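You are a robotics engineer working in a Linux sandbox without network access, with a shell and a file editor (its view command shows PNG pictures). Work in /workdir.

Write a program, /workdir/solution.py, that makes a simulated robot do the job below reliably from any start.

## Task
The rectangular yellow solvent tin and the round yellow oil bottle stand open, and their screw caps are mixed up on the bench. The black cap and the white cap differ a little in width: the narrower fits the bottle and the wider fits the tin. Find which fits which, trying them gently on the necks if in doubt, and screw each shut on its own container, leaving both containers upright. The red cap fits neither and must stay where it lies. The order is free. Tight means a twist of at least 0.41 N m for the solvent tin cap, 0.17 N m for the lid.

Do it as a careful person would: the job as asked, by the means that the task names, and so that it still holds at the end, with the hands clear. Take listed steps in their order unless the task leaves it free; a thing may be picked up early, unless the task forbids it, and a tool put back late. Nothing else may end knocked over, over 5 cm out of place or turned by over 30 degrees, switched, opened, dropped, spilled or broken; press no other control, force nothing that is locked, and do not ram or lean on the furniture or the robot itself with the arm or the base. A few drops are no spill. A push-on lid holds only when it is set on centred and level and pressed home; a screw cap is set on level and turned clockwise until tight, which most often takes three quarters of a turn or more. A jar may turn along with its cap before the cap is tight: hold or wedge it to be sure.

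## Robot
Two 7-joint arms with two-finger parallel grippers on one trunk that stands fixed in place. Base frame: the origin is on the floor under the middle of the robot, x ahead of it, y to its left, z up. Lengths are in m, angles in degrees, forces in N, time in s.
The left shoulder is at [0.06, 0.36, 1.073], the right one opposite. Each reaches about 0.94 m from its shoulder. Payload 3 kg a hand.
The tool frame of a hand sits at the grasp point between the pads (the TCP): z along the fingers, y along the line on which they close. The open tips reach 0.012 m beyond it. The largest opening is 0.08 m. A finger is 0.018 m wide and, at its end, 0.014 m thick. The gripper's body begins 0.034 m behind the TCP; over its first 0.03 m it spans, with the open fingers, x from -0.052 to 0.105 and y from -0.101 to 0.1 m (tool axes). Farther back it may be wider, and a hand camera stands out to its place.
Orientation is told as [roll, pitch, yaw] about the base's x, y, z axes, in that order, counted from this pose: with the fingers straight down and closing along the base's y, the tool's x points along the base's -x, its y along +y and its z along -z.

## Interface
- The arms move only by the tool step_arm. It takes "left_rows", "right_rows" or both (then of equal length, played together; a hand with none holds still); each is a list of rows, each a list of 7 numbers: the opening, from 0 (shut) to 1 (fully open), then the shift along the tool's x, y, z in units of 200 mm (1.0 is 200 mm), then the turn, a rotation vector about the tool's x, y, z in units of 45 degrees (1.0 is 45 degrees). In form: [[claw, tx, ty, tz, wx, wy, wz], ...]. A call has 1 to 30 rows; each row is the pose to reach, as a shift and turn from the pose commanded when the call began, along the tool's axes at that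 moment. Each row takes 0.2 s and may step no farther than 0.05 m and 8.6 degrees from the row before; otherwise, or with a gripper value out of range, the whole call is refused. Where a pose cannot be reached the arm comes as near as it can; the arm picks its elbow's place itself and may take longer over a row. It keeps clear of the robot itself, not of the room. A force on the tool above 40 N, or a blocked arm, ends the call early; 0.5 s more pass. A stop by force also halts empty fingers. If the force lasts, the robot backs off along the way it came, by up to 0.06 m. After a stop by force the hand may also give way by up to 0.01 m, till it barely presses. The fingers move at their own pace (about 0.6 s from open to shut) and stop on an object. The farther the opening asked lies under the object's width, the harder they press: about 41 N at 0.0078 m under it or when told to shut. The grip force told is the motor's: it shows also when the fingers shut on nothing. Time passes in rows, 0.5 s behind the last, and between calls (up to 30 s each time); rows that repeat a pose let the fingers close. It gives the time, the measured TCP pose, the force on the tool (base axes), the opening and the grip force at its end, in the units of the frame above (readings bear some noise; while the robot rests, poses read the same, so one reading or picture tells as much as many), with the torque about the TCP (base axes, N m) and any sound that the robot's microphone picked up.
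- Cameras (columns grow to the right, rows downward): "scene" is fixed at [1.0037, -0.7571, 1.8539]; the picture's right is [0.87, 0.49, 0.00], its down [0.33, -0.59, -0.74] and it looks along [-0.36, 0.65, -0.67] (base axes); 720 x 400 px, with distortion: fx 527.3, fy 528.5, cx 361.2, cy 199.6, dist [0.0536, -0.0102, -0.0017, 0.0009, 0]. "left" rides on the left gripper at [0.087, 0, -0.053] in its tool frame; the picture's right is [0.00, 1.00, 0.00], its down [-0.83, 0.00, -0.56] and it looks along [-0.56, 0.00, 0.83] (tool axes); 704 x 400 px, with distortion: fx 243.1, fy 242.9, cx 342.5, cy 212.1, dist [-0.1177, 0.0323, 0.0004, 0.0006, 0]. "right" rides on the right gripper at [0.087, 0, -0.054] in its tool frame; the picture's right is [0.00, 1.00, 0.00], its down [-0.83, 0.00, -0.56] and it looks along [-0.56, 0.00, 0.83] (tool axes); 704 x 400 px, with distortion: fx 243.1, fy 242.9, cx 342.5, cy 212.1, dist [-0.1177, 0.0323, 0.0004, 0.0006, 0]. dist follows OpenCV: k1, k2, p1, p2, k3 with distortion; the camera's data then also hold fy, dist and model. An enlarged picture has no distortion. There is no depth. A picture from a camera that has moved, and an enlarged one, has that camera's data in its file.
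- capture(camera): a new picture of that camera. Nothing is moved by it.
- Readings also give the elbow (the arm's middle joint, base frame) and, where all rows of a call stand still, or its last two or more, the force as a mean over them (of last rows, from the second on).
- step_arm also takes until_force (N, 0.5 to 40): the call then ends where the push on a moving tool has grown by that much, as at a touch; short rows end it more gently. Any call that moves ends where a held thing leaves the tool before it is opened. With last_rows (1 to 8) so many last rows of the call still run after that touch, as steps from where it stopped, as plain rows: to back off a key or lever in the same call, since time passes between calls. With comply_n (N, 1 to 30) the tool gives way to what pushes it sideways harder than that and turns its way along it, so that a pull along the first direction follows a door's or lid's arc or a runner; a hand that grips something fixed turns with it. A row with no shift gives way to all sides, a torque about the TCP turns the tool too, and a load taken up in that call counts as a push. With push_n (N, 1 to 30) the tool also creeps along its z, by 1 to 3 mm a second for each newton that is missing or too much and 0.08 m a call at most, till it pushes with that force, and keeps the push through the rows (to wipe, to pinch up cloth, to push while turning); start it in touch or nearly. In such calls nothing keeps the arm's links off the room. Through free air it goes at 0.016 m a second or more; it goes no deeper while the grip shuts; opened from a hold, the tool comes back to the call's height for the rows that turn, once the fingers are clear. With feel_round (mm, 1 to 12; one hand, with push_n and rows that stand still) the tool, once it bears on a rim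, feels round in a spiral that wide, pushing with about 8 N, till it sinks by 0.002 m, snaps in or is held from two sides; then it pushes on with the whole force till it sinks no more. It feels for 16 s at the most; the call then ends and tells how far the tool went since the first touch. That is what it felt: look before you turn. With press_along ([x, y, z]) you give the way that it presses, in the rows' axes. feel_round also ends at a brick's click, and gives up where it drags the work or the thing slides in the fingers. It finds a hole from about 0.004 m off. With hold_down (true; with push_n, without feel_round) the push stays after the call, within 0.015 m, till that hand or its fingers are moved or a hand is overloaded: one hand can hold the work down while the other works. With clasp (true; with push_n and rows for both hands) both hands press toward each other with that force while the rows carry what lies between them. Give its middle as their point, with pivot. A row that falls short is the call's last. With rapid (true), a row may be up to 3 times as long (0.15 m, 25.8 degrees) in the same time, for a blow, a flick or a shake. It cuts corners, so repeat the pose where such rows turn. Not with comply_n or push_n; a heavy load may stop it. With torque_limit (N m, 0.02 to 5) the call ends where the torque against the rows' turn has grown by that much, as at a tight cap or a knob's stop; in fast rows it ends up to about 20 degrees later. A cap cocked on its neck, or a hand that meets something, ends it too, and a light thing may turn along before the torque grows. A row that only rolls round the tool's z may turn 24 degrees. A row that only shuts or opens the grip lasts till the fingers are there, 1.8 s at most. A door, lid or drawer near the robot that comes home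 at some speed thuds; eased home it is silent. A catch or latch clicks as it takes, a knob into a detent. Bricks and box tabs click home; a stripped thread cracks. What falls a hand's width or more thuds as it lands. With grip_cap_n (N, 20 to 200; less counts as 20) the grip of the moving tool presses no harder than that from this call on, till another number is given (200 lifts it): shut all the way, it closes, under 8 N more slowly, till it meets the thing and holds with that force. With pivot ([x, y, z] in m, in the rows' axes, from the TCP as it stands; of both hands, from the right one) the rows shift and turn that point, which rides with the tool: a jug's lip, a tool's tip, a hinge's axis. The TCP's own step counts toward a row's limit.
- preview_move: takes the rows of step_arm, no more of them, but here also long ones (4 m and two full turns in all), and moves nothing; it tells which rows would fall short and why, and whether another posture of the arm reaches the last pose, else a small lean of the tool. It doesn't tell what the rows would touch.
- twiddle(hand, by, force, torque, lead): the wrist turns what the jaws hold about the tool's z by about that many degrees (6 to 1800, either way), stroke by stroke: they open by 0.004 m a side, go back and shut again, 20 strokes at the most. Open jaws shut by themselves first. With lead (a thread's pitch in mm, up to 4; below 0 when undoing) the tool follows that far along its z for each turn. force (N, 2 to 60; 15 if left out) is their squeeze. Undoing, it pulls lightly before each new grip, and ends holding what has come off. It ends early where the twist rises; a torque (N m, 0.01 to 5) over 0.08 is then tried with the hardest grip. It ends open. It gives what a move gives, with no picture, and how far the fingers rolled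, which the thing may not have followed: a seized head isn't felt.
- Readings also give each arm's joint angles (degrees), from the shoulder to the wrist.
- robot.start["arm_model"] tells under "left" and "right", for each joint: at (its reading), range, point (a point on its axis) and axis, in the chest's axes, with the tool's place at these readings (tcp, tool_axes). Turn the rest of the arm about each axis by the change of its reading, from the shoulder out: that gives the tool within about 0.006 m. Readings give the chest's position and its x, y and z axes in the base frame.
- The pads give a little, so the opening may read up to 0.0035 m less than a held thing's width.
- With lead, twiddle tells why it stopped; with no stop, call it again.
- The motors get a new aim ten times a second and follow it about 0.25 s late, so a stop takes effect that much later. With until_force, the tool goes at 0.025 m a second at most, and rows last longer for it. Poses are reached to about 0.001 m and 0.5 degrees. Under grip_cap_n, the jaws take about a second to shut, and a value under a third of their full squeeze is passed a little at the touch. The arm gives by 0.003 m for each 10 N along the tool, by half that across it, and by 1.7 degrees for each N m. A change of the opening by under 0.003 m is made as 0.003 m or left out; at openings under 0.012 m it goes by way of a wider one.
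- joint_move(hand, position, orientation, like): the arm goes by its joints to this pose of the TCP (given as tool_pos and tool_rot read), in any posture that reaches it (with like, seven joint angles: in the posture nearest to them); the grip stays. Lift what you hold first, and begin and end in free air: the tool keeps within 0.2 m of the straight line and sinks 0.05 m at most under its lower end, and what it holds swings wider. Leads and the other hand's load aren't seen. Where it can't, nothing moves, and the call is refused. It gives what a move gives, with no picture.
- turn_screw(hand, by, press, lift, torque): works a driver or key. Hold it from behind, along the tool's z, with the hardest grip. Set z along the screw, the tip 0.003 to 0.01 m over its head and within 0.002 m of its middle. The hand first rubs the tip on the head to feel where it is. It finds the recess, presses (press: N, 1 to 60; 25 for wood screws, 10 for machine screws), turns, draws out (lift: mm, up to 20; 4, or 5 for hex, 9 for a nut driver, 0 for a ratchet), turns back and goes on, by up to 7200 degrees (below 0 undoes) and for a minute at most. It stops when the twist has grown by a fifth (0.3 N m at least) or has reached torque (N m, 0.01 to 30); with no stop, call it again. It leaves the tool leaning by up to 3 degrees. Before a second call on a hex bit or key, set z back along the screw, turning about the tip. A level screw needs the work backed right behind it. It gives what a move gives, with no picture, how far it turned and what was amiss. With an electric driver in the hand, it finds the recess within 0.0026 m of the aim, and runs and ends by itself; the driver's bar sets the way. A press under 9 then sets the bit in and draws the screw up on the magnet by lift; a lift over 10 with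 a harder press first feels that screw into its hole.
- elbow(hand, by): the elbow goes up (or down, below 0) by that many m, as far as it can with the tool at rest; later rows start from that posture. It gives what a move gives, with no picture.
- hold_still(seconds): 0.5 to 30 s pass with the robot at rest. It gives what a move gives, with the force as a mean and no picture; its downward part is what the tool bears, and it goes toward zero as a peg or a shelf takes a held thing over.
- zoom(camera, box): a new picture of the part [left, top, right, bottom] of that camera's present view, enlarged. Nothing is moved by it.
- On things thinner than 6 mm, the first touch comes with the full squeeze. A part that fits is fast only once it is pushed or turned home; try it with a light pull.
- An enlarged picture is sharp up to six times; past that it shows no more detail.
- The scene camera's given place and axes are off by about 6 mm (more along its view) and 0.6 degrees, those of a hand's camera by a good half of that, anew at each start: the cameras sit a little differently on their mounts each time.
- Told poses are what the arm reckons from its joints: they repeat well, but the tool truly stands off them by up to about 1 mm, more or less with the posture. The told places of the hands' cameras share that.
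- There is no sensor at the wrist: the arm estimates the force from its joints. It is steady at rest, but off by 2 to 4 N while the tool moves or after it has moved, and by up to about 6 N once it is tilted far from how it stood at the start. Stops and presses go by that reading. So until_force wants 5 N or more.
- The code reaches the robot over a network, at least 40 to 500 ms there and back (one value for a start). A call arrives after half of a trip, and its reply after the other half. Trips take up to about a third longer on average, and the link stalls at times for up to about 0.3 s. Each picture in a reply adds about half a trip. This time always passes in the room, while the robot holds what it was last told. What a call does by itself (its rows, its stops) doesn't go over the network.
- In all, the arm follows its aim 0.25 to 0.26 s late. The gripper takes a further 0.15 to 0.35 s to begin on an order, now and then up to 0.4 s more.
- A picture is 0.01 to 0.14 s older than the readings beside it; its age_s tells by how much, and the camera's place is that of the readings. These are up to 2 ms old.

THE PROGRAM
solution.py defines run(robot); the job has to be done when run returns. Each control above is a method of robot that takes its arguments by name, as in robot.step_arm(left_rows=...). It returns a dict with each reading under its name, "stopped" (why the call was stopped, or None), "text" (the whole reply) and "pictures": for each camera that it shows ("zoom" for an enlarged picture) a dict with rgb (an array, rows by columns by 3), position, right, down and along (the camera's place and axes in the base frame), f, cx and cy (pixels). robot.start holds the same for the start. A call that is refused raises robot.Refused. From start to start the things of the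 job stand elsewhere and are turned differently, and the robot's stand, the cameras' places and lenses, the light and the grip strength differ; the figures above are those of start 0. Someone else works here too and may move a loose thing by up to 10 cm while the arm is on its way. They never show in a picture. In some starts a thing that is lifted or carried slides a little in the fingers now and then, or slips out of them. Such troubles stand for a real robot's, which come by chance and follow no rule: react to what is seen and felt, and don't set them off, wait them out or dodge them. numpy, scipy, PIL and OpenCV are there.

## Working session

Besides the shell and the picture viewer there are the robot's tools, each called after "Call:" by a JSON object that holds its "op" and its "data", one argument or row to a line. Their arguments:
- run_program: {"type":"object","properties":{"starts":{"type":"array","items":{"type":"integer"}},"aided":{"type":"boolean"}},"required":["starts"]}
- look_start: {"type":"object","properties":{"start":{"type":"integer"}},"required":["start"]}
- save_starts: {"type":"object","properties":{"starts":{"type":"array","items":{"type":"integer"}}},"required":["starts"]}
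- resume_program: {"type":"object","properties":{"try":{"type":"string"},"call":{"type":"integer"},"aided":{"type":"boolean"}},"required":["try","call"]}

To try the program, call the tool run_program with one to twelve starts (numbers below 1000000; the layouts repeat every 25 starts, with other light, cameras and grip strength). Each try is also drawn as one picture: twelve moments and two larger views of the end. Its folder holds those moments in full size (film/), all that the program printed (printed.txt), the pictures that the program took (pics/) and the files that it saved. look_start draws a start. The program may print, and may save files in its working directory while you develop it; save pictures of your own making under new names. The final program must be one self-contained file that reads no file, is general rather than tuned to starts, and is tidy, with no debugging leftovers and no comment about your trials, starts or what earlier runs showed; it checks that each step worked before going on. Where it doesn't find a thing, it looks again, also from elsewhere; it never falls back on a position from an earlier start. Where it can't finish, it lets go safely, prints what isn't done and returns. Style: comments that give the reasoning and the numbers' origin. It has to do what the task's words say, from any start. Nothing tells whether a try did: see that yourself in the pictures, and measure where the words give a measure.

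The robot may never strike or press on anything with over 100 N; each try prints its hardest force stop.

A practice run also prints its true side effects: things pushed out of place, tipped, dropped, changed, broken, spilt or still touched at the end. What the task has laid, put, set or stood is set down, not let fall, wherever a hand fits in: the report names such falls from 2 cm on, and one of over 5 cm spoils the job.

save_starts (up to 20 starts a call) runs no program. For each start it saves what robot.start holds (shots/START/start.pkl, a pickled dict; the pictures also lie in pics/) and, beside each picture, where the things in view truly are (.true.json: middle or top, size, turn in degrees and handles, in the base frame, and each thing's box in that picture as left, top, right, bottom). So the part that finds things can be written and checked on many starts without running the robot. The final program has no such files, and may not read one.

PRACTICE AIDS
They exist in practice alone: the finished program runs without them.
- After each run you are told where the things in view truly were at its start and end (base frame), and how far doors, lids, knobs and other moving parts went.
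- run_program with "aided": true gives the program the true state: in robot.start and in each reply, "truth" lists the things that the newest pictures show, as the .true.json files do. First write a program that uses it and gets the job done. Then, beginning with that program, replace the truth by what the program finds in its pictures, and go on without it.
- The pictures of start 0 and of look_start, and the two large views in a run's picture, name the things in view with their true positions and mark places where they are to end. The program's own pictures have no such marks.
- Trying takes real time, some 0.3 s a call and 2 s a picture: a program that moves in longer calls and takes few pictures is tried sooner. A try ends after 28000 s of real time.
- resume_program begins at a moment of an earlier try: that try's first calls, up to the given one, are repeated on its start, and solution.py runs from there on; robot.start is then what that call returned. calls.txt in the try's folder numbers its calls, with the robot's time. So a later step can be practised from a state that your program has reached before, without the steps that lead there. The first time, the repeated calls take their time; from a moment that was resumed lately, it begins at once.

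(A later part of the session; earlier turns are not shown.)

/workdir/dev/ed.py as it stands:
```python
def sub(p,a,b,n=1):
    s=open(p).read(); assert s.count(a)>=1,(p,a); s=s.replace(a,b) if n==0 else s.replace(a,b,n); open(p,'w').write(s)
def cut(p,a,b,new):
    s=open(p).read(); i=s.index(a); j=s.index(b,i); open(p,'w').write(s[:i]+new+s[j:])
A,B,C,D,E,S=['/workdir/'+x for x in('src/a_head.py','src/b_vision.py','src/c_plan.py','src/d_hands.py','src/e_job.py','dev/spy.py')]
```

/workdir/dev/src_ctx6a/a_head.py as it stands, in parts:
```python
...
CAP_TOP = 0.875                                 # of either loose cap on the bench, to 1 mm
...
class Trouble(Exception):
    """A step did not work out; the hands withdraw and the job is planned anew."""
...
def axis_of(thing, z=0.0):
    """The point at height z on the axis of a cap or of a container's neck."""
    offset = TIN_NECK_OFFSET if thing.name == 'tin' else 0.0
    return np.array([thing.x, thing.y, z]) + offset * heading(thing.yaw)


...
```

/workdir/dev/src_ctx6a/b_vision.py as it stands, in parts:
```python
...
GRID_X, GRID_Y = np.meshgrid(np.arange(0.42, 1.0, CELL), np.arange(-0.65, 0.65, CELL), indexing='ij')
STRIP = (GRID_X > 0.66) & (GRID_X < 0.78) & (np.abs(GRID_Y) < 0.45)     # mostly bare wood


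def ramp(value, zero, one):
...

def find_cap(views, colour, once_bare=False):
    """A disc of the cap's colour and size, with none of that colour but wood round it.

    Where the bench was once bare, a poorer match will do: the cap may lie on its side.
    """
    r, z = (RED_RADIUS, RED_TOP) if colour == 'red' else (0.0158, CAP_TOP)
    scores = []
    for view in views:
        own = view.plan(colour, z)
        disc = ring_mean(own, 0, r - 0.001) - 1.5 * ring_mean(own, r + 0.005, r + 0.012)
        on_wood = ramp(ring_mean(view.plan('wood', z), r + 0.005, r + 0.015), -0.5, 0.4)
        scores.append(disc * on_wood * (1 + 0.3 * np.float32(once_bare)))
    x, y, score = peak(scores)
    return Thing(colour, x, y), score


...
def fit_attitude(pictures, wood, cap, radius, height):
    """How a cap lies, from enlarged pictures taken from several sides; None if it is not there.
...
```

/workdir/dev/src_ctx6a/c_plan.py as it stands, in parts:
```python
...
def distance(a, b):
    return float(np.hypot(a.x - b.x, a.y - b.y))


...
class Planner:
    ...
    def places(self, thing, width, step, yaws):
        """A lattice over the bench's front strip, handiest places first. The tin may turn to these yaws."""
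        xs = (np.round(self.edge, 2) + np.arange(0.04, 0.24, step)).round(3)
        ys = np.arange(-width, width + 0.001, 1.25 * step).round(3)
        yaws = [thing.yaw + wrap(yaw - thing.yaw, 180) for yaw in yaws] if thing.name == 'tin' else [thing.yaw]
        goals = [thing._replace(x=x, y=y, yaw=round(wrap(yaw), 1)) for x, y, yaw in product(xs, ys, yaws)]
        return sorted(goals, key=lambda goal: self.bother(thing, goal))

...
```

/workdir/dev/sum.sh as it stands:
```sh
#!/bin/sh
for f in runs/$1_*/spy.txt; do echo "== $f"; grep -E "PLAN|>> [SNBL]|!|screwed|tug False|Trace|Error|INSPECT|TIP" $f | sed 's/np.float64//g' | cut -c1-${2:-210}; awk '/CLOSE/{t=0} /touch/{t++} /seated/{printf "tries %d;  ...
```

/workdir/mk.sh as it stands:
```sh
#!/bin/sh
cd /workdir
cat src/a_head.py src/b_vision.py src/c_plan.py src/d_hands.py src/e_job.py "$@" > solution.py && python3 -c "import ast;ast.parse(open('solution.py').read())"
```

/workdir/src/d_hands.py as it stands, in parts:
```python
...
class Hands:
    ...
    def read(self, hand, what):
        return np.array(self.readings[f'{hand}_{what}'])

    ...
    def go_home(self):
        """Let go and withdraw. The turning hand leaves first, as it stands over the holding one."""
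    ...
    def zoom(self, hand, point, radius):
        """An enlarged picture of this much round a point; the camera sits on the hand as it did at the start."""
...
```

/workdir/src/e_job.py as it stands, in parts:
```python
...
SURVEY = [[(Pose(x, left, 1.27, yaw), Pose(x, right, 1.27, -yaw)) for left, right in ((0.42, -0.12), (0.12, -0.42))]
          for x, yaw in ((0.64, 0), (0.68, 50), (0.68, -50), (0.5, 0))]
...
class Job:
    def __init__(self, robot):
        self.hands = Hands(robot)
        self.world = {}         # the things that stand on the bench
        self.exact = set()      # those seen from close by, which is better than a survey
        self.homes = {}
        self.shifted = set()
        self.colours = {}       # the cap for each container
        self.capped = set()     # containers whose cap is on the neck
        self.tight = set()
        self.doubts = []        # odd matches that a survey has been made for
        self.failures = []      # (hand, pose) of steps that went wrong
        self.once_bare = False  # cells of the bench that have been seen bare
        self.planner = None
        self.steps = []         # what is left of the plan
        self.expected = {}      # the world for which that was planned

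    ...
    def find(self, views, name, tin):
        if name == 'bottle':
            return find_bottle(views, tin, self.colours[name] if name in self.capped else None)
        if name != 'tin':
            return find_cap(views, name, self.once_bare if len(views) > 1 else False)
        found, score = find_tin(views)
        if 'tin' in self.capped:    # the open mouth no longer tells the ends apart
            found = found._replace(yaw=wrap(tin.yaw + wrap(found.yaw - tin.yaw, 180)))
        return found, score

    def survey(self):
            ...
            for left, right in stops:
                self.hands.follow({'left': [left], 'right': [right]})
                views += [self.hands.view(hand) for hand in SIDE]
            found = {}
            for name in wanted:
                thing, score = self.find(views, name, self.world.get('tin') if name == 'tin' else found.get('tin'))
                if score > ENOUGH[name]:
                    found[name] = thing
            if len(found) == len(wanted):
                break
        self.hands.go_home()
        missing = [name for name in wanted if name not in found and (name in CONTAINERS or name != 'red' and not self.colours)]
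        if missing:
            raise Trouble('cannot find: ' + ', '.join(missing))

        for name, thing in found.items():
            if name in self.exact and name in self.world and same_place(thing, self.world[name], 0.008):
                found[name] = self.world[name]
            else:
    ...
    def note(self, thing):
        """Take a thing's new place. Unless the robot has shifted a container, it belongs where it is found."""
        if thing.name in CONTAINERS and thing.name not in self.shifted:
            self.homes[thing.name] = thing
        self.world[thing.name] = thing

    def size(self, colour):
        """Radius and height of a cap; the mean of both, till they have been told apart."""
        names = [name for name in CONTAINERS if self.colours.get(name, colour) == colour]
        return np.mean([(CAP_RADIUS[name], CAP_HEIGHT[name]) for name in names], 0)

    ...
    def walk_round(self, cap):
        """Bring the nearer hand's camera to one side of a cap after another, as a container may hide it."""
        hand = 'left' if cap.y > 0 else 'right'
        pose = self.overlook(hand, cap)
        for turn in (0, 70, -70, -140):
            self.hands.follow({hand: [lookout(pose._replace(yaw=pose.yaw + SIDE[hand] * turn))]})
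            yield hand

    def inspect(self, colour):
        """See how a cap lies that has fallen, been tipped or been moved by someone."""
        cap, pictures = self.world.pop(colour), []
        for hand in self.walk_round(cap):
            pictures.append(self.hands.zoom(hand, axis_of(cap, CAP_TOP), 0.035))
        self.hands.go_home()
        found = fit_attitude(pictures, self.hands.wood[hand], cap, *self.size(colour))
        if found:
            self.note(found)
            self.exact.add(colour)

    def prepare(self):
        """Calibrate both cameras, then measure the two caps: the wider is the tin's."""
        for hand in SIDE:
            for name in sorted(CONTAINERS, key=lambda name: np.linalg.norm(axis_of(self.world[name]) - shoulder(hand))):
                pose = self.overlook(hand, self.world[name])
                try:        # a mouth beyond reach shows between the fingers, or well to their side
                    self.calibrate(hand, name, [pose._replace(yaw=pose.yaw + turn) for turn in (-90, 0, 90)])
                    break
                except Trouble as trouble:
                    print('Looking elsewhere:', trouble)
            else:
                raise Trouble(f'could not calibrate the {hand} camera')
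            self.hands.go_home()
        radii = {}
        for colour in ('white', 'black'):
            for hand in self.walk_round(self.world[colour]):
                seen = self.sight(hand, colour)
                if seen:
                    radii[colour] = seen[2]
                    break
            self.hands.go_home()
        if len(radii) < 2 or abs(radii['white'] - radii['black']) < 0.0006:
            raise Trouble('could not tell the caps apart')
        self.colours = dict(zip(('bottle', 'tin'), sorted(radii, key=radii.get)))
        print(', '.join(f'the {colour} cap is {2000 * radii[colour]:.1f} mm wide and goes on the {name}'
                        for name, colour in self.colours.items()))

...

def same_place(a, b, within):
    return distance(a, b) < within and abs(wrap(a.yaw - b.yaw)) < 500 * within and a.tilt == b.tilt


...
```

Call:
{"op": "run_program", "data": {
  "starts": [40,41,42,43,44,45,46,47,48,49],
  "aided": true
}}

```text
start 40: the program ran to its end; ended at 863 s after 430 calls; force stops 0; side effects: none; picture: runs/036_start40/film.png
truly, at the start (base frame, m): yellow solvent tin middle [0.79, 0.102, 0.951], turned -11.0 degrees; lemon oil bottle middle [0.637, -0.351, 0.934], turned 177.0 degrees; small glass jar middle [0.71, -0.45, 0.895], turned -90.0 degrees; solvent tin cap middle [0.7, -0.303, 0.867], turned -90.0 degrees; spare pickup middle [0.736, -0.549, 0.868], turned -98.0 degrees; lid middle [0.7, 0.117, 0.868], turned -90.0 degrees; lid middle [0.67, -0.103, 0.871], turned -90.0 degrees
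truly, at the end (base frame, m): yellow solvent tin middle [0.79, 0.103, 0.951], turned -11.0 degrees; lemon oil bottle middle [0.64, -0.35, 0.934], turned 174.0 degrees; lid middle [0.64, -0.35, 1.003], turned -107.0 degrees; small glass jar middle [0.71, -0.45, 0.895], turned -90.0 degrees; spare pickup middle [0.736, -0.549, 0.868], turned -98.0 degrees
truly, parts that move: tilt disc screw turns from 0 (shut) to 360 (open) degrees: 0 at the start, 0 to 0 on the way, 0 at the end
0 troubles; Both containers are shut tight and in their places.

start 41: the program ran to its end; ended at 734 s after 411 calls; force stops 0; side effects: none; picture: runs/036_start41/film.png
truly, at the start (base frame, m): yellow solvent tin middle [0.787, 0.183, 0.951], turned 60.0 degrees; lemon oil bottle middle [0.812, -0.195, 0.934], turned -117.0 degrees; lid middle [0.75, 0.093, 0.868], turned -90.0 degrees
truly, at the end (base frame, m): yellow solvent tin middle [0.787, 0.185, 0.951], turned 61.0 degrees; lemon oil bottle middle [0.813, -0.195, 0.934], turned -116.0 degrees; small glass jar middle [0.76, -0.4, 0.895], turned -90.0 degrees; solvent tin cap middle [0.774, 0.161, 1.041], turned 30.0 degrees
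truly, parts that move: third tool chest drawer slides from 0 (shut) to 375 (open) mm: 0 at the start, 0 to 0 on the way, 0 at the end; fourth tool chest drawer slides from 0 (shut) to 375 (open) mm: 0 at the start, 0 to 0 on the way, 0 at the end; tilt disc screw turns from 0 (shut) to 360 (open) degrees: 0 at the start, 0 to 0 on the way, 0 at the end
0 troubles; Both containers are shut tight and in their places.

start 42: the program ran to its end; ended at 847 s after 405 calls; force stops 0; side effects: none; picture: runs/036_start42/film.png
truly, at the start (base frame, m): yellow solvent tin middle [0.767, 0.117, 0.951], turned 84.0 degrees; lemon oil bottle middle [0.807, -0.053, 0.934], turned -16.0 degrees; lid middle [0.7, 0.32, 0.868], turned -90.0 degrees; lid middle [0.67, 0.1, 0.871], turned -90.0 degrees
truly, at the end (base frame, m): yellow solvent tin middle [0.764, 0.116, 0.951], turned 84.0 degrees; lemon oil bottle middle [0.807, -0.056, 0.934], turned -17.0 degrees; small glass jar middle [0.71, -0.35, 0.895], turned -90.0 degrees; spare pickup middle [0.735, -0.45, 0.868], turned -98.0 degrees
1 troubles; Both containers are shut tight and in their places.

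start 43: the program ran to its end; ended at 912 s after 448 calls; force stops 0; side effects: none; picture: runs/036_start43/film.png
truly, at the start (base frame, m): yellow solvent tin middle [0.732, 0.431, 0.951], turned -18.0 degrees; lemon oil bottle middle [0.716, -0.234, 0.934], turned -83.0 degrees; solvent tin cap middle [0.7, -0.106, 0.867], turned -90.0 degrees; lid middle [0.67, 0.094, 0.871], turned -90.0 degrees; lid middle [0.7, 0.314, 0.868], turned -90.0 degrees
truly, at the end (base frame, m): yellow solvent tin middle [0.732, 0.431, 0.951], turned -19.0 degrees; lemon oil bottle middle [0.716, -0.235, 0.934], turned -84.0 degrees; solvent tin cap middle [0.706, 0.44, 1.041], turned 55.0 degrees; lid middle [0.716, -0.235, 1.003], turned -46.0 degrees; small glass jar middle [0.71, -0.35, 0.895], turned -90.0 degrees; spare pickup middle [0.735, -0.45, 0.868], turned -98.0 degrees
1 troubles; Both containers are shut tight and in their places.

start 44: the program ran to its end; ended at 685 s after 388 calls; force stops 0; side effects: none; picture: runs/036_start44/film.png
truly, at the start (base frame, m): yellow solvent tin middle [0.59, 0.038, 0.951], turned 59.0 degrees; lemon oil bottle middle [0.743, -0.243, 0.934], turned 143.0 degrees; small glass jar middle [0.66, -0.35, 0.895], turned -90.0 degrees; solvent tin cap middle [0.65, -0.285, 0.867], turned -90.0 degrees; lid middle [0.65, 0.135, 0.868], turned -90.0 degrees; spare pickup middle [0.685, -0.45, 0.868], turned -98.0 degrees; lid middle [0.62, -0.085, 0.871], turned -90.0 degrees; spare pickup middle [0.745, -0.541, 0.868], turned -78.0 degrees; output jack jig middle [0.89, -0.47, 0.874], turned -80.0 degrees
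truly, at the end (base frame, m): yellow solvent tin middle [0.591, 0.037, 0.951], turned 58.0 degrees; lemon oil bottle middle [0.739, -0.243, 0.934], turned 144.0 degrees; small glass jar middle [0.66, -0.35, 0.895], turned -90.0 degrees; lid middle [0.739, -0.243, 1.003], turned -44.0 degrees; spare pickup middle [0.685, -0.45, 0.868], turned -98.0 degrees; spare pickup middle [0.745, -0.541, 0.868], turned -78.0 degrees
truly, parts that move: soldering station switch turns from -14 (shut) to 14 (open) degrees: -14 at the start, -14 to -14 on the way, -14 at the end; third tool chest drawer slides from 0 (shut) to 375 (open) mm: 0 at the start, 0 to 0 on the way, 0 at the end
0 troubles; Both containers are shut tight and in their places.

start 45: the program ran to its end; ended at 749 s after 413 calls; force stops 0; side effects: none; picture: runs/036_start45/film.png
truly, at the start (base frame, m): yellow solvent tin middle [0.637, 0.327, 0.951], turned 107.0 degrees; lemon oil bottle middle [0.786, 0.058, 0.934], turned 9.0 degrees; solvent tin cap middle [0.7, 0.01, 0.867], turned -90.0 degrees; lid middle [0.67, 0.21, 0.871], turned -90.0 degrees
truly, at the end (base frame, m): yellow solvent tin middle [0.638, 0.327, 0.951], turned 107.0 degrees; lemon oil bottle middle [0.785, 0.057, 0.934], turned 8.0 degrees; solvent tin cap middle [0.646, 0.301, 1.041], turned 61.0 degrees; small glass jar middle [0.71, -0.35, 0.895], turned -90.0 degrees; spare pickup middle [0.736, -0.449, 0.868], turned -98.0 degrees; lid middle [0.67, 0.21, 0.871], turned -90.0 degrees
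truly, parts that move: kitchen scale tare button slides from 0 (shut) to 2 (open) mm: -0 at the start, -0 to -0 on the way, -0 at the end
0 troubles; Both containers are shut tight and in their places.

start 46: the program ran to its end; ended at 903 s after 468 calls; force stops 0; side effects: none; picture: runs/036_start46/film.png
truly, at the start (base frame, m): yellow solvent tin middle [0.672, 0.38, 0.951], turned -43.0 degrees; lemon oil bottle middle [0.713, -0.047, 0.934], turned 76.0 degrees; solvent tin cap middle [0.65, -0.127, 0.867], turned -90.0 degrees; lid middle [0.62, 0.073, 0.871], turned -90.0 degrees
truly, at the end (base frame, m): yellow solvent tin middle [0.673, 0.38, 0.951], turned -43.0 degrees; lemon oil bottle middle [0.714, -0.055, 0.934], turned 77.0 degrees; solvent tin cap middle [0.653, 0.398, 1.042], turned 79.0 degrees; small glass jar middle [0.66, -0.4, 0.895], turned -90.0 degrees; spare pickup middle [0.686, -0.499, 0.868], turned -98.0 degrees
truly, parts that move: tilt disc screw turns from 0 (shut) to 360 (open) degrees: 0 at the start, 0 to 0 on the way, 0 at the end; kitchen scale tare button slides from 0 (shut) to 2 (open) mm: -0 at the start, -0 to -0 on the way, -0 at the end; soldering station switch turns from -14 (shut) to 14 (open) degrees: -14 at the start, -14 to -14 on the way, -14 at the end
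2 troubles; Both containers are shut tight and in their places.

start 47: the program ran to its end; ended at 807 s after 366 calls; force stops 0; side effects: none; picture: runs/036_start47/film.png
truly, at the start (base frame, m): yellow solvent tin middle [0.749, 0.462, 0.951], turned 74.0 degrees; lemon oil bottle middle [0.765, -0.148, 0.934], turned -39.0 degrees; solvent tin cap middle [0.65, -0.052, 0.867], turned -90.0 degrees; lid middle [0.65, 0.368, 0.868], turned -90.0 degrees
truly, at the end (base frame, m): yellow solvent tin middle [0.749, 0.463, 0.951], turned 74.0 degrees; lemon oil bottle middle [0.765, -0.148, 0.934], turned -39.0 degrees; solvent tin cap middle [0.742, 0.436, 1.041], turned 74.0 degrees; small glass jar middle [0.66, -0.4, 0.895], turned -90.0 degrees; spare pickup middle [0.685, -0.5, 0.868], turned -98.0 degrees; spare pickup middle [0.745, -0.591, 0.868], turned -78.0 degrees
truly, parts that move: tilt disc screw turns from 0 (shut) to 360 (open) degrees: 0 at the start, 0 to 0 on the way, 0 at the end
1 troubles; Both containers are shut tight and in their places.

start 48: the program ran to its end; ended at 684 s after 390 calls; force stops 0; side effects: none; picture: runs/036_start48/film.png
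truly, at the start (base frame, m): yellow solvent tin middle [0.724, -0.018, 0.951], turned 52.0 degrees; lemon oil bottle middle [0.774, -0.155, 0.934], turned 168.0 degrees; lid middle [0.7, 0.102, 0.868], turned -90.0 degrees; lid middle [0.67, -0.118, 0.871], turned -90.0 degrees; brown canvas cloth middle [0.948, 0.223, 0.866], its own corners [[0.916, 0.305, 0.866], [0.9, 0.155, 0.866], [0.978, 0.143, 0.866], [0.992, 0.291, 0.866]], 100% lying open; solvent tin cap middle [0.7, -0.318, 0.867], turned -90.0 degrees
truly, at the end (base frame, m): yellow solvent tin middle [0.722, -0.014, 0.951], turned 54.0 degrees; lemon oil bottle middle [0.774, -0.155, 0.934], turned 168.0 degrees; small glass jar middle [0.71, -0.4, 0.895], turned -90.0 degrees; spare pickup middle [0.735, -0.5, 0.868], turned -98.0 degrees
truly, parts that move: tilt disc screw turns from 0 (shut) to 360 (open) degrees: 0 at the start, 0 to 0 on the way, 0 at the end
1 troubles; Both containers are shut tight and in their places.

start 49: the program ran to its end; ended at 800 s after 428 calls; force stops 0; side effects: none; picture: runs/036_start49/film.png
truly, at the start (base frame, m): yellow solvent tin middle [0.777, 0.326, 0.951], turned 42.0 degrees; lemon oil bottle middle [0.812, 0.111, 0.934], turned 32.0 degrees; solvent tin cap middle [0.75, 0.032, 0.867], turned -90.0 degrees
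truly, at the end (base frame, m): yellow solvent tin middle [0.778, 0.327, 0.951], turned 42.0 degrees; lemon oil bottle middle [0.815, 0.11, 0.934], turned 26.0 degrees; solvent tin cap middle [0.757, 0.309, 1.042], turned -65.0 degrees; small glass jar middle [0.76, -0.35, 0.895], turned -90.0 degrees
0 troubles; Both containers are shut tight and in their places.
```

```bash
cd /workdir && dev/sum.sh 036 260; grep -h reset runs/036_*/spy.txt | wc -l; grep -h joints runs/036_*/spy.txt | tr -d '[]' | awk '{a=$5<0?-$5:$5; c=$7<0?-$7:$7; if(c>40) print}' | head -30
```

```text
== runs/036_start40/spy.txt
   84 #39 PLAN 36s 0 Rbot>(0.75,-0.20)p12 Ltin>(0.67,0.03,-64)p12 [r tin -75 c0.0] Ltin>(0.79,0.20,+0)p12 Rbot>(0.65,-0.03)p12 [l bot 60 c0.2] Ltin>(0.79,0.10,+64)p12 Rbot>(0.64,-0.35)p12
  391 #190   screwed 280 -2 -2 3 -4 -0 5 7 1 5 8 14 21 6 0 5 8 9 0 27 51 75 95
  719 #363   screwed 290 -4 3 -2 -5 2 3 7 11 6 5 12 14 -4 5 3 -2 3 2 7 22 26 37 71
  863 #428 PLAN 0s 0 
  863 #428 >> Both containers are shut tight and in their places.
tries 3; tries 3; 
== runs/036_start41/spy.txt
   74 #38 PLAN 42s 0 Rwhi>(0.71,-0.25)p-12 Ltin>(0.69,0.03,+29) [r tin -90 c0.1] Ltin>(0.71,0.30,+0) Rbot>(0.69,-0.05)p12 [l bot 60 c0.1] Ltin>(0.79,0.18,-29) Rbot>(0.81,-0.20)p12
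  340 #182   screwed 280 -6 -11 -3 -1 -6 -8 -0 7 9 9 12 13 4 1 20 20 14 10 27 65 74 89
  610 #344   screwed 280 5 -0 3 2 7 -0 11 9 4 8 7 11 -3 -7 -4 -1 -3 -0 15 35 33 33
  734 #409 PLAN 0s 0 
  734 #409 >> Both containers are shut tight and in their places.
tries 1; tries 3; 
== runs/036_start42/spy.txt
   85 #38 PLAN 13s 0 Rbot>(0.65,-0.03)p20 [l bot 75 c0.0] Rwhi>(0.67,-0.15)p20 LtinN>(0.73,-0.00,+6)p12 [r tin -90 c0.2] LtinN>(0.77,0.12,-6)p12 Rbot>(0.81,-0.05)p20
  198 #83 >> Starting over: the bottle seems to have been moved
  232 #97 PLAN 3s 0 [l bot 75 c0.0] Rwhi>(0.67,-0.15)p20 LtinN>(0.73,-0.00,+6)p12 [r tin -90 c0.3] LtinN>(0.77,0.12,-6)p12 Rbot>(0.81,-0.05)p20
  407 #188   screwed 280 5 3 -2 2 1 5 4 1 6 8 -4 1 -1 -1 -2 -1 -1 -3 18 35 40 29
  714 #343   screwed 280 -2 3 -1 -4 -7 -5 -13 -8 -11 -9 -10 -5 -1 1 7 -0 -6 -2 43 62 70 77
  847 #403 PLAN 0s 0 
  847 #403 >> Both containers are shut tight and in their places.
tries 3; tries 1; 
== runs/036_start43/spy.txt
   76 #38 PLAN 34s 0 Rwhi>(0.75,-0.10)p20 Rbot>(0.69,-0.05)p-12 [l bot 75 c0.0] Rbot>(0.72,-0.23)p-12 Lwhi>(0.71,0.25)p20 Ltin>(0.77,0.15,-71) [l tin 90 c0.7] Ltin>(0.73,0.43,+71)
  252 #105 >> Starting over: the tin seems to have been moved
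  281 #119 PLAN 18s 0 Ltin>(0.67,0.50,-71) [l bot 75 c0.0] Rbot>(0.72,-0.23)p-12 Lwhi>(0.71,0.30)p20 Ltin>(0.77,0.20,-15) [l tin 75 c0.3] Ltin>(0.73,0.43,+86)
  492 #226   screwed 290 -5 1 -2 -8 0 4 -1 -2 2 6 2 -1 2 2 2 3 12 3 1 17 31 39 34
  830 #406   screwed 280 4 -4 -2 -4 5 -8 -0 0 1 -2 1 3 -1 -5 5 16 2 7 22 54 81 89
  912 #446 PLAN 0s 0 
  912 #446 >> Both containers are shut tight and in their places.
tries 1; tries 1; 
== runs/036_start44/spy.txt
   73 #39 PLAN 63s 0 Rtin>(0.70,-0.00,+32) Rbot>(0.60,-0.15)p-12 [l bot 75 c0.0] Rwhi>(0.58,-0.30)p-20 Ltin>(0.62,0.12,+15) [r tin -75 c0.6] Ltin>(0.59,0.04,-47) Rbot>(0.74,-0.24)p-12
  321 #177   screwed 290 -3 8 3 12 8 6 -1 8 8 -11 -6 -0 6 0 9 4 2 6 10 29 39 33 48
  570 #326   screwed 280 -8 -14 -7 -8 -16 -5 -3 -13 -7 -1 -1 -4 1 2 8 10 6 8 14 42 58 69
  685 #386 PLAN 0s 0 
  685 #386 >> Both containers are shut tight and in their places.
tries 1; tries 1; 
== runs/036_start45/spy.txt
  101 #56 INSPECT black False 0 -90.0 [0.7, 0.43, 0.868]
  101 #56 PLAN 44s 0 Lwhi>(0.63,0.15)p12 Ltin>(0.67,-0.00,-32)H [l tin 75 c0.0] Ltin>(0.64,0.33,+32)H
  202 #91 INSPECT black False 0 -90.0 [0.7, 0.43, 0.868]
  274 #128 INSPECT black ('0.3,1.2', (0.0, 0)) 0 -90.0 [0.7, 0.43, 0.868]
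  274 #128 PLAN 1s 0 [l tin 75 c0.0] Rbot>(0.65,-0.12)p35 [l bot 75 c0.5] Ltin>(0.64,0.33,+32) Lbot>(0.79,0.06)p12
  408 #218   screwed 280 -2 -1 -4 -4 4 -4 4 2 6 -1 0 1 3 -0 5 2 7 9 22 56 79 93
  622 #346   screwed 310 -1 1 0 3 -4 3 2 7 4 7 11 7 -2 -5 -6 -2 -6 2 5 14 27 26 21 29 46
  750 #411 PLAN 0s 0 
  750 #411 >> Both containers are shut tight and in their places.
tries 3; tries 1; 
== runs/036_start46/spy.txt
   74 #38 PLAN 29s 0 Ltin>(0.62,0.45,-47) Lbot>(0.70,-0.03)p12 [l bot 90 c0.3] Lwhi>(0.58,0.30)p-45 Ltin>(0.60,0.17,-15) [l tin 75 c0.3] Ltin>(0.67,0.38,+62)
  160 #71 !STOP stopped in row 6 (left hand): the held thing left the tool; the commanded pose is now the measured one
  161 #72 >> Starting over: something has slipped out of the fingers
  182 #84 PLAN 19s 0 Rwhi>(0.66,-0.20)p12 [l bot 60 c0.1] Lbot>(0.62,-0.05)p12 Ltin>(0.72,-0.03,+11)p12 [r tin -75 c0.1] Ltin>(0.67,0.38,+32)p12 Lbot>(0.71,-0.05)p12
  312 #138 !STOP stopped in row 8 (left hand): the held thing left the tool; the commanded pose is now the measured one
  312 #138 !TEXT heard: thud
  313 #139 >> Starting over: something has slipped out of the fingers
  359 #163 INSPECT black ('-1.1,-0.0', (0.0, 0)) 0 -140.0 [0.666, 0.19, 0.868]
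  359 #163 PLAN 6s 0 [l bot 60 c0.1] Rbot>(0.74,-0.30)p12 Ltin>(0.74,-0.07,+11)p20 [r tin -75 c0.0] Ltin>(0.67,0.38,+32)p20 Rbot>(0.71,-0.05)p12
  521 #262   screwed 320 -5 -3 -7 -0 1 -10 0 -2 -10 0 -4 -10 -2 -0 6 4 -1 -1 3 10 25 26 31 17 32 46
  782 #405   screwed 280 1 -1 1 -7 -20 -17 -6 -2 -4 3 -5 -7 -5 18 18 13 21 15 28 62 68 79
  903 #466 PLAN 0s 0 
  903 #466 >> Both containers are shut tight and in their places.
tries 1; tries 1; 
== runs/036_start47/spy.txt
   87 #38 PLAN 25s 0 Rbot>(0.60,-0.15)p12 [l bot 75 c0.0] Ltin>(0.68,0.07,+15) [r tin -90 c0.6] Ltin>(0.75,0.46,-15) Rbot>(0.76,-0.15)p12
  346 #151   screwed 300 2 -1 4 -3 6 3 1 4 6 3 2 -5 1 1 -0 -1 -1 8 10 14 25 28 37 44
  446 #193 >> Starting over: the bottle seems to have been moved
  475 #205 PLAN 0s 0 [r tin -90 c0.6] Ltin>(0.75,0.46,-16) Rbot>(0.76,-0.15)p12
  654 #299   screwed 280 0 5 6 11 5 20 4 5 3 8 6 3 3 -4 -4 -5 0 -5 26 52 75 68
  806 #364 PLAN 0s 0 
  806 #364 >> Both containers are shut tight and in their places.
tries 1; tries 3; 
== runs/036_start48/spy.txt
   69 #38 PLAN 21s 0 Rwhi>(0.67,-0.25)p-20 Rtin>(0.67,-0.00,+54) [r tin -75 c0.0] Ltin>(0.79,0.15,+0)p12 Rbla>(0.67,-0.25)p-45 [r bot -75 c0.4] LtinN>(0.72,-0.02,-54)p12
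  304 #166   screwed 280 -4 -15 -8 -6 -1 -17 5 -4 -4 -2 -1 1 -7 -5 3 4 -8 1 35 47 77 100
  579 #332   screwed 290 5 9 -16 -12 -5 -3 0 -8 -2 -5 -1 -4 -1 -5 4 -9 -2 -12 4 19 29 43 24
  623 #355 !STOP stopped in row 4 (left hand): the held thing left the tool; the commanded pose is now the measured one
  624 #356 >> Starting over: something has slipped out of the fingers
  644 #368 PLAN 0s 0 LtinN>(0.72,-0.02,-51)p12
  684 #388 PLAN 0s 0 
  684 #388 >> Both containers are shut tight and in their places.
tries 1; tries 3; 
== runs/036_start49/spy.txt
   76 #39 PLAN 25s 0 Ltin>(0.79,0.30,+0) Lbot>(0.71,0.12)p12 [l bot 75 c0.0] Rbot>(0.83,-0.10)p20 Lwhi>(0.71,0.35)p12 Ltin>(0.77,0.15,+30) [l tin 75 c0.0] Ltin>(0.78,0.31,-30) Rbot>(0.79,0.11)p35
  343 #188   screwed 290 -1 3 -1 -3 -1 -6 1 -3 2 1 -1 -2 5 11 1 -2 -0 -1 19 28 30 32 44
  426 #226 PLAN 4s 0 Lwhi>(0.71,0.35)p12 Ltin>(0.79,0.17,+15)p12 [l tin 60 c0.1] LtinN>(0.78,0.33,-18)p12 Lbot>(0.81,0.11)p35
  671 #360   screwed 280 3 4 6 2 9 -0 0 2 -4 -1 6 4 7 -5 14 14 20 14 28 55 59 77
  800 #426 PLAN 0s 0 
  800 #426 >> Both containers are shut tight and in their places.
tries 3; tries 1; 
63
```

```bash
cd /workdir && head -60 runs/036_start45/spy.txt | cut -c1-200; ls runs/036_start45/pics | head -70; cat mont.py
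```

```text
   20 #13    reset l [  5. -24. -14. 124.  -6.  80.  -7.]
   23 #15    reset r [  9. -25. -17. 125.  -8.  79.  -5.]
   24 #16 survey tin:-1.2,6.3,0° bot:-0.6,1.0 whi:-1.8,-1.3 bla:-1.7,1.7 red:-3.3,-1.3
   28 #18    sight l tin ('2.0,-0.4,0°', 'r12.10')
   32 #20    sight l tin ('1.5,2.3,0°', 'r12.12')
   35 #22    sight l tin ('-0.8,2.0,0°', 'r12.16')
   35 #22   calib left tin [ 3.   1.5 -5.6] 0.4,1.1,0°
   39 #23    reset l [  6. -24. -15. 124.  -6.  80.  -7.]
   43 #26    sight r bottle ('-2.8,-0.4', 'r10.90')
   47 #28    sight r bottle ('3.7,-3.1', 'r10.91')
   50 #30    sight r bottle ('5.7,2.5', 'r10.88')
   50 #30   calib right bottle [ 2.4 -4.4 -3.2] 0.1,0.1
   55 #31    reset r [-44. -27.  26. 124.  12.  81. -23.]
   60 #34    sight l white ('1.4,1.4', 'r16.27')
   66 #37    sight l black ('0.7,1.3', 'r14.78')
   68 #38 >> the black cap is 29.6 mm wide and goes on the bottle, the white cap is 32.5 mm wide and goes on the tin
   82 #46 survey tin:0.4,1.1,0° bot:0.1,0.1 whi:1.4,1.4 bla:288.6,-753.1 red:-0.6,-4.4
  100 #55    reset r [-35. -25.  19. 124.   8.  80. -19.]
  101 #56 INSPECT black False 0 -90.0 [0.7, 0.43, 0.868]
  101 #56 PLAN 44s 0 Lwhi>(0.63,0.15)p12 Ltin>(0.67,-0.00,-32)H [l tin 75 c0.0] Ltin>(0.64,0.33,+32)H
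  101 #56 SHIFT Lwhi>(0.63,0.15)p12
  134 #59    sight l white ('1.0,1.7', 'r16.30')
  134 #59    joints l [ 17.  32.  21.  67. -17.  81.  68.]
  152 #66   took white 0.032 33.8
  162 #70    touch +3.3 [-1.8 -1.   1.7]
  182 #81 survey tin:0.4,1.1,0° bot:0.1,0.1 whi:1.0,1.0 bla:288.6,-753.1 red:-0.8,-3.3
  201 #90    reset r [-34. -25.  18. 124.   8.  80. -19.]
  202 #91 INSPECT black False 0 -90.0 [0.7, 0.43, 0.868]
  202 #91 SHIFT Ltin>(0.67,-0.00,-32)H
  207 #93    look tin 0.5,-0.8,0° 0.87
  207 #94    sight l tin ('0.6,1.0,0°', 'r11.58')
  207 #94    joints l [  9.   3.  -6. 105.   0.  72. -70.]
  217 #100    grip left 0.0612 [  8.4   8.1  -5.5 115.8   1.2  56.3 -70.5] [ 18.6  34.9 137.4]
  217 #100   took tin 0.0612 34.3
  234 #106    touch +4.2 [ 0.3  0.6 -1. ]
  252 #116    reset l [  4. -24. -13. 124.  -6.  80.  -7.]
  256 #118 survey tin:0.0,1.0,1° bot:0.1,0.1 whi:1.0,1.0 bla:-1.2,1.2 red:-1.1,0.7
  273 #127    reset l [-29. -25.  14. 124.   6.  80. -17.]
  274 #128 INSPECT black ('0.3,1.2', (0.0, 0)) 0 -90.0 [0.7, 0.43, 0.868]
  274 #128 PLAN 1s 0 [l tin 75 c0.0] Rbot>(0.65,-0.12)p35 [l bot 75 c0.5] Ltin>(0.64,0.33,+32) Lbot>(0.79,0.06)p12
  274 #128 CLOSE [l tin 75 c0.0]
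  284 #131    look tin 0.0,-1.5,0° 0.93
  284 #132    sight l tin ('1.0,0.5,0°', 'r11.61')
  284 #132    joints l [ 19.  34.  22.  62. -12.  86. -67.]
  290 #135    sight l tin ('1.3,0.5,0°', 'r11.57')
  293 #137    sight l tin ('0.8,0.6,0°', 'r11.57')
  295 #139    sight l tin ('0.8,0.7,0°', 'r11.60')
  295 #139   calib left tin [ 3.   1.2 -5.6] 1.1,0.7,0°
  299 #142    sight l tin ('2.4,1.7,0°', 'r11.56')
  310 #144    grip right 0.0612 [   3.3   24.9   18.4  113.2   98.7   45.7 -136.3] [ 26.2 -32.2 132.7]
  311 #147    sight l white ('1.6,0.7', 'r16.34')
  311 #147    joints l [  3.   9.  19.  98.  -3.  73. -83.]
  320 #150    sight l white ('0.7,1.6', 'r16.21')
  329 #156   took white 0.032 34.2
  334 #160    sight l tin ('0.5,0.6,0°', 'r11.59')
  339 #164    touch +13.3 [-2.   0.6  1.8]
  343 #168    touch +13.5 [ 0.6 -0.4  2.2]
  348 #172    touch +7.9 [-0.5 -1.3  1.4]
  353 #175    tug True
  353 #175   seated 14.0 z 1.0521 (array([-2. , -1. ,  7.9]), 0)
000_left.json
000_left.png
000_right.json
000_right.png
000_scene.json
000_scene.png
002_left.json
002_left.png
003_right.json
003_right.png
006_left.json
006_left.png
007_right.json
007_right.png
009_left.json
009_left.png
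010_right.json
010_right.png
013_left.json
013_left.png
014_right.json
014_right.png
022_zoom.json
022_zoom.png
024_zoom.json
024_zoom.png
027_zoom.json
027_zoom.png
032_zoom.json
032_zoom.png
034_zoom.json
034_zoom.png
037_zoom.json
037_zoom.png
042_zoom.json
042_zoom.png
046_zoom.json
046_zoom.png
050_left.json
050_left.png
051_right.json
051_right.png
053_left.json
053_left.png
054_right.json
054_right.png
060_zoom.json
060_zoom.png
062_zoom.json
062_zoom.png
065_zoom.json
065_zoom.png
067_zoom.json
067_zoom.png
073_left.json
073_left.png
074_zoom.json
074_zoom.png
094_left.json
094_left.png
095_right.json
095_right.png
097_left.json
097_left.png
098_right.json
098_right.png
103_zoom.json
103_zoom.png
105_zoom.json
105_zoom.png
import sys,numpy as np,cv2
def mont(files,out,cols=2,scale=1.0):
    ims=[cv2.imread(f) if isinstance(f,str) else f for f in files]
    h=max(i.shape[0] for i in ims); w=max(i.shape[1] for i in ims)
    rows=(len(ims)+cols-1)//cols
    M=np.zeros((rows*h,cols*w,3),np.uint8)
    for k,i in enumerate(ims):
        M[(k//cols)*h:(k//cols)*h+i.shape[0],(k%cols)*w:(k%cols)*w+i.shape[1]]=i
    if scale!=1: M=cv2.resize(M,None,fx=scale,fy=scale,interpolation=cv2.INTER_AREA if scale<1 else cv2.INTER_CUBIC)
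    cv2.imwrite(out,M)
if __name__=='__main__':
    mont(sys.argv[4:],sys.argv[1],int(sys.argv[2]),float(sys.argv[3]))
```

```bash
cd /workdir && python3 mont.py v/a.png 2 1.0 runs/036_start45/pics/050_left.png runs/036_start45/pics/051_right.png runs/036_start45/pics/053_left.png runs/036_start45/pics/054_right.png runs/036_start45/pics/060_zoom.png runs/036_start45/pics/062_zoom.png; cat dev/ld.py
```

```text
import pickle,glob,time,sys,os
exec(open('/workdir/src/a_head.py').read()+open('/workdir/src/b_vision.py').read()+open('/workdir/src/c_plan.py').read())
sys.path.insert(0,'/workdir'); from mont import mont
np.set_printoptions(precision=1,suppress=True,linewidth=200)
LEVEL=np.diag([-1.,1,-1])
def load(run):
    L=pickle.load(open(run+'/log.pkl','rb')); F=sorted(f for f in glob.glob(run+'/pics/*.png') if '/000_' not in f and 'scene' not in f)
    F.sort(key=lambda f:int(os.path.basename(f).split('_')[0]))
    assert len(F)>=len(L),(len(F),len(L))
    for e,f in zip(L,F):
        e['file']=f; e['run']=run; e['R']=Rotation.from_euler('xyz',e['rot'],degrees=True).as_matrix()@LEVEL
    return L
def data(e): return dict(e['pic'],rgb=cv2.imread(e['file'])[...,::-1].copy(),position=e['pic']['position']-e['R']@e['misfit'])
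def true(e,k):
    w=e['truth'][k]; return Thing(k,*w['centre'][:2],float(wrap(w['yaw']+180)) if k=='tin' else 0.0)
def woods(L):
    W={}
    for e in L:
        if e['kind']=='capture' and e['hand'] not in W: W[e['hand']]=View(data(e)).wood
    return W
```

View /workdir/v/a.png

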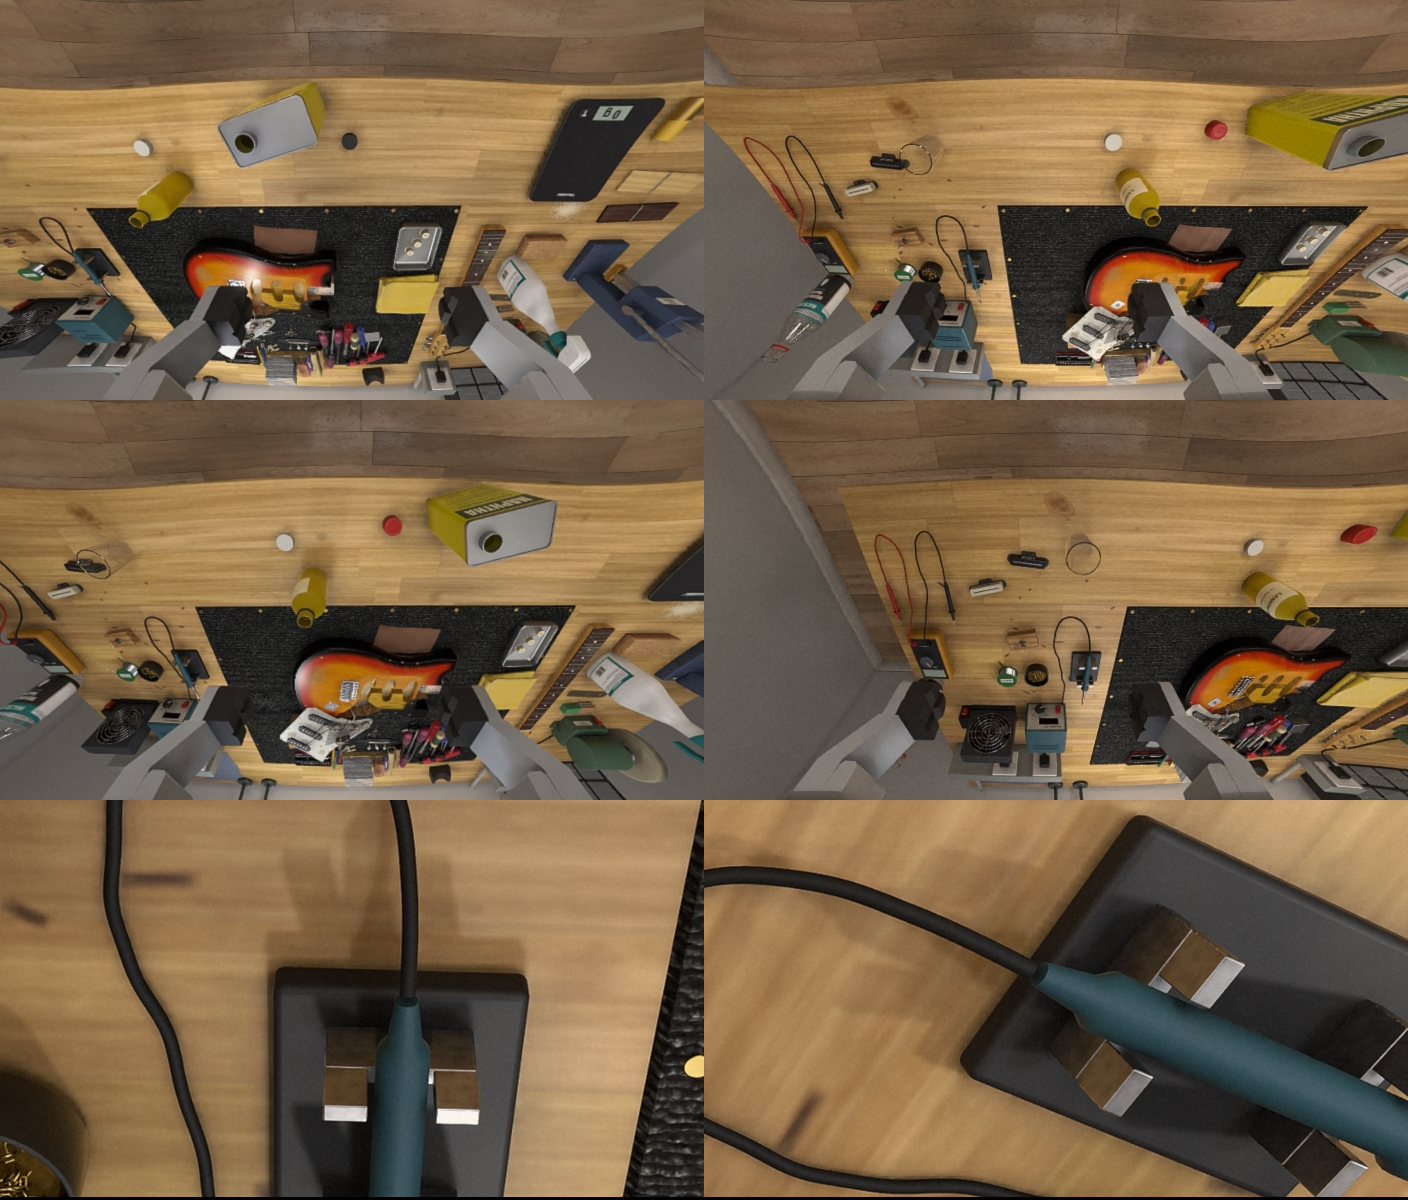

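```bash
cd /workdir && cat > /tmp/e2.py <<'EOF'
exec(open('/workdir/dev/ed.py').read())
sub(B,'''def find_cap(views, colour, once_bare=False):
    """A disc of the cap's colour and size, with none of that colour but wood round it.

    Where the bench was once bare, a poorer match will do: the cap may lie on its side.
    """
''','''def find_cap(views, colour, odds):
    """A disc of the cap's colour and size, with none of that colour but wood round it; weighted by cell."""
''')
sub(B,"scores.append(disc * on_wood * (1 + 0.3 * np.float32(once_bare)))","scores.append(disc * on_wood * odds)")
sub(B,"""    # mostly bare wood
""","""    # mostly bare wood
INLAND = (GRID_X < 0.96) & (np.abs(GRID_Y) < 0.62)     # nearer to the grid's rim, any dark corner looks like a disc
""")
sub(E,"""        self.once_bare = False  # cells of the bench that have been seen bare
""","""        self.once_bare = False  # cells of the bench that have been seen bare
        self.odds = np.float32(INLAND)      # lowered where a supposed cap was none
""")
sub(E,"""            return find_cap(views, name, self.once_bare if len(views) > 1 else False)
""","""            # Where the bench was once bare, a poorer match will do in a survey: the cap may lie on its side.
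            return find_cap(views, name, self.odds * (1 + 0.3 * (self.once_bare & (len(views) > 1))))
""")
sub(E,"""            if len(found) == len(wanted):
                break
""","""            # What seems to have moved may only be hidden, so that takes a second round.
            moved = any(distance(found[name], self.world[name]) > 0.025 for name in found if name in self.world)
            if len(found) == len(wanted) and not (moved and stops is SURVEY[0]):
                break
""")
cut(E,"    def inspect(self, colour):","    def prepare(self):",'''    def discount(self, cap):
        """A close look has not borne this cap out, so the next survey prefers other places."""
        self.odds[np.hypot(GRID_X - cap.x, GRID_Y - cap.y) < 0.025] *= 0.8
        del self.world[cap.name]
        raise Trouble(f'cannot make out the {cap.name} cap')

    def inspect(self, colour):
        """See how a cap lies that has fallen, been tipped or been moved by someone."""
        cap = self.world[colour]
        pictures = [self.hands.zoom(hand, axis_of(cap, CAP_TOP), 0.035) for hand in self.walk_round(cap)]
        self.hands.go_home()
        found = fit_attitude(pictures, self.hands.wood['left' if cap.y > 0 else 'right'], cap, *self.size(colour))
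        if not found:
            self.discount(cap)
        self.note(found)
        self.exact.add(colour)

''')
sub(E,"""                    radii[colour] = seen[2]
                    break
            self.hands.go_home()
        if len(radii) < 2 or abs(radii['white'] - radii['black']) < 0.0006:""","""                    radii[colour] = seen[2]
                    break
            else:
                self.discount(self.world[colour])
            self.hands.go_home()
        if abs(radii['white'] - radii['black']) < 0.0006:""")
sub(E,"""        hand = 'left' if cap.y > 0 else 'right'
""","""        hand = nearer_hand(cap)
""")
sub(E,"self.hands.wood['left' if cap.y > 0 else 'right']","self.hands.wood[nearer_hand(cap)]")
sub(E,"""def same_place(a, b, within):""","""def nearer_hand(thing):
    return 'left' if thing.y > 0 else 'right'


def same_place(a, b, within):""")
EOF
python3 /tmp/e2.py && ./mk.sh dev/spy.py && grep -n "calibrate" src/e_job.py
```

```text
149:    def calibrate(self, hand, name, poses):
207:                    self.calibrate(hand, name, [pose._replace(yaw=pose.yaw + turn) for turn in (-90, 0, 90)])
212:                raise Trouble(f'could not calibrate the {hand} camera')
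300:            self.calibrate(hand, name, [over._replace(yaw=turn.yaw + SIDE[hand] * by) for by in (120, 60, 0)])
```

```bash
cd /workdir && grep -H "MOVED" runs/*/spy.txt | cut -c1-220 | tail -40; ls runs | wc -l
```

```text
runs/017_start1/spy.txt:  564 #365 !MOVED red [0.67, 0.038, 0.871] -91.0 -> [0.669, 0.04, 0.873] -91.0 tilt 8 since 559.5 [0.4819, 0.4496, 1.2006] [0.6485, 0.0748, 1.0451]
runs/017_start1/spy.txt:  566 #366 !MOVED red [0.669, 0.04, 0.873] -91.0 -> [0.669, 0.041, 0.871] -92.0 tilt 0 since 564.5 [0.482, 0.4497, 1.2006] [0.6499, 0.1003, 1.0444]
runs/017_start1/spy.txt:  572 #369 !MOVED red [0.669, 0.041, 0.871] -92.0 -> [0.671, 0.036, 0.871] -92.0 tilt 0 since 569.4 [0.482, 0.4497, 1.2006] [0.6494, 0.1014, 1.0378]
runs/021_start4/spy.txt:  339 #170 !MOVED bottle [0.481, -0.425, 1.131] -102.0 -> [0.639, -0.094, 1.2] -101.0 tilt 1 since 335.7 [0.6391, 0.4204, 1.2699] [0.6394, -0.1189, 1.2692]
runs/021_start4/spy.txt:  342 #173 !MOVED bottle [0.639, -0.094, 1.2] -101.0 -> [0.64, -0.395, 1.201] -102.0 tilt 0 since 338.6 [0.6404, 0.1202, 1.2709] [0.639, -0.4212, 1.2708]
runs/021_start4/spy.txt:  347 #176 !MOVED bottle [0.64, -0.395, 1.202] -102.0 -> [0.7, -0.102, 1.2] -152.0 tilt 0 since 342.0 [0.6806, 0.4177, 1.269] [0.6808, -0.1187, 1.2693]
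runs/021_start4/spy.txt:  351 #179 !MOVED bottle [0.7, -0.103, 1.2] -152.0 -> [0.7, -0.405, 1.2] -152.0 tilt 1 since 347.1 [0.6801, 0.1218, 1.2701] [0.6805, -0.4215, 1.2698]
runs/021_start4/spy.txt:  357 #182 !MOVED bottle [0.7, -0.405, 1.2] -152.0 -> [0.48, -0.424, 1.131] -102.0 tilt 1 since 351.3 [0.4791, 0.4503, 1.1999] [0.4804, -0.45, 1.2]
runs/021_start4/spy.txt:  408 #197 !MOVED bottle [0.481, -0.423, 1.13] -102.0 -> [0.562, 0.095, 0.031] -176.0 tilt 90 since 404.0 [0.6405, 0.4205, 1.2693] [0.6398, -0.1213, 1.2707]
runs/033_start5/spy.txt:  742 #364 !MOVED bottle [0.709, -0.026, 0.934] 52.0 -> [0.717, -0.027, 0.934] 50.0 tilt 0 since 740.0 [0.4806, 0.4499, 1.2006] [0.7081, -0.03, 0.9526]
84
```

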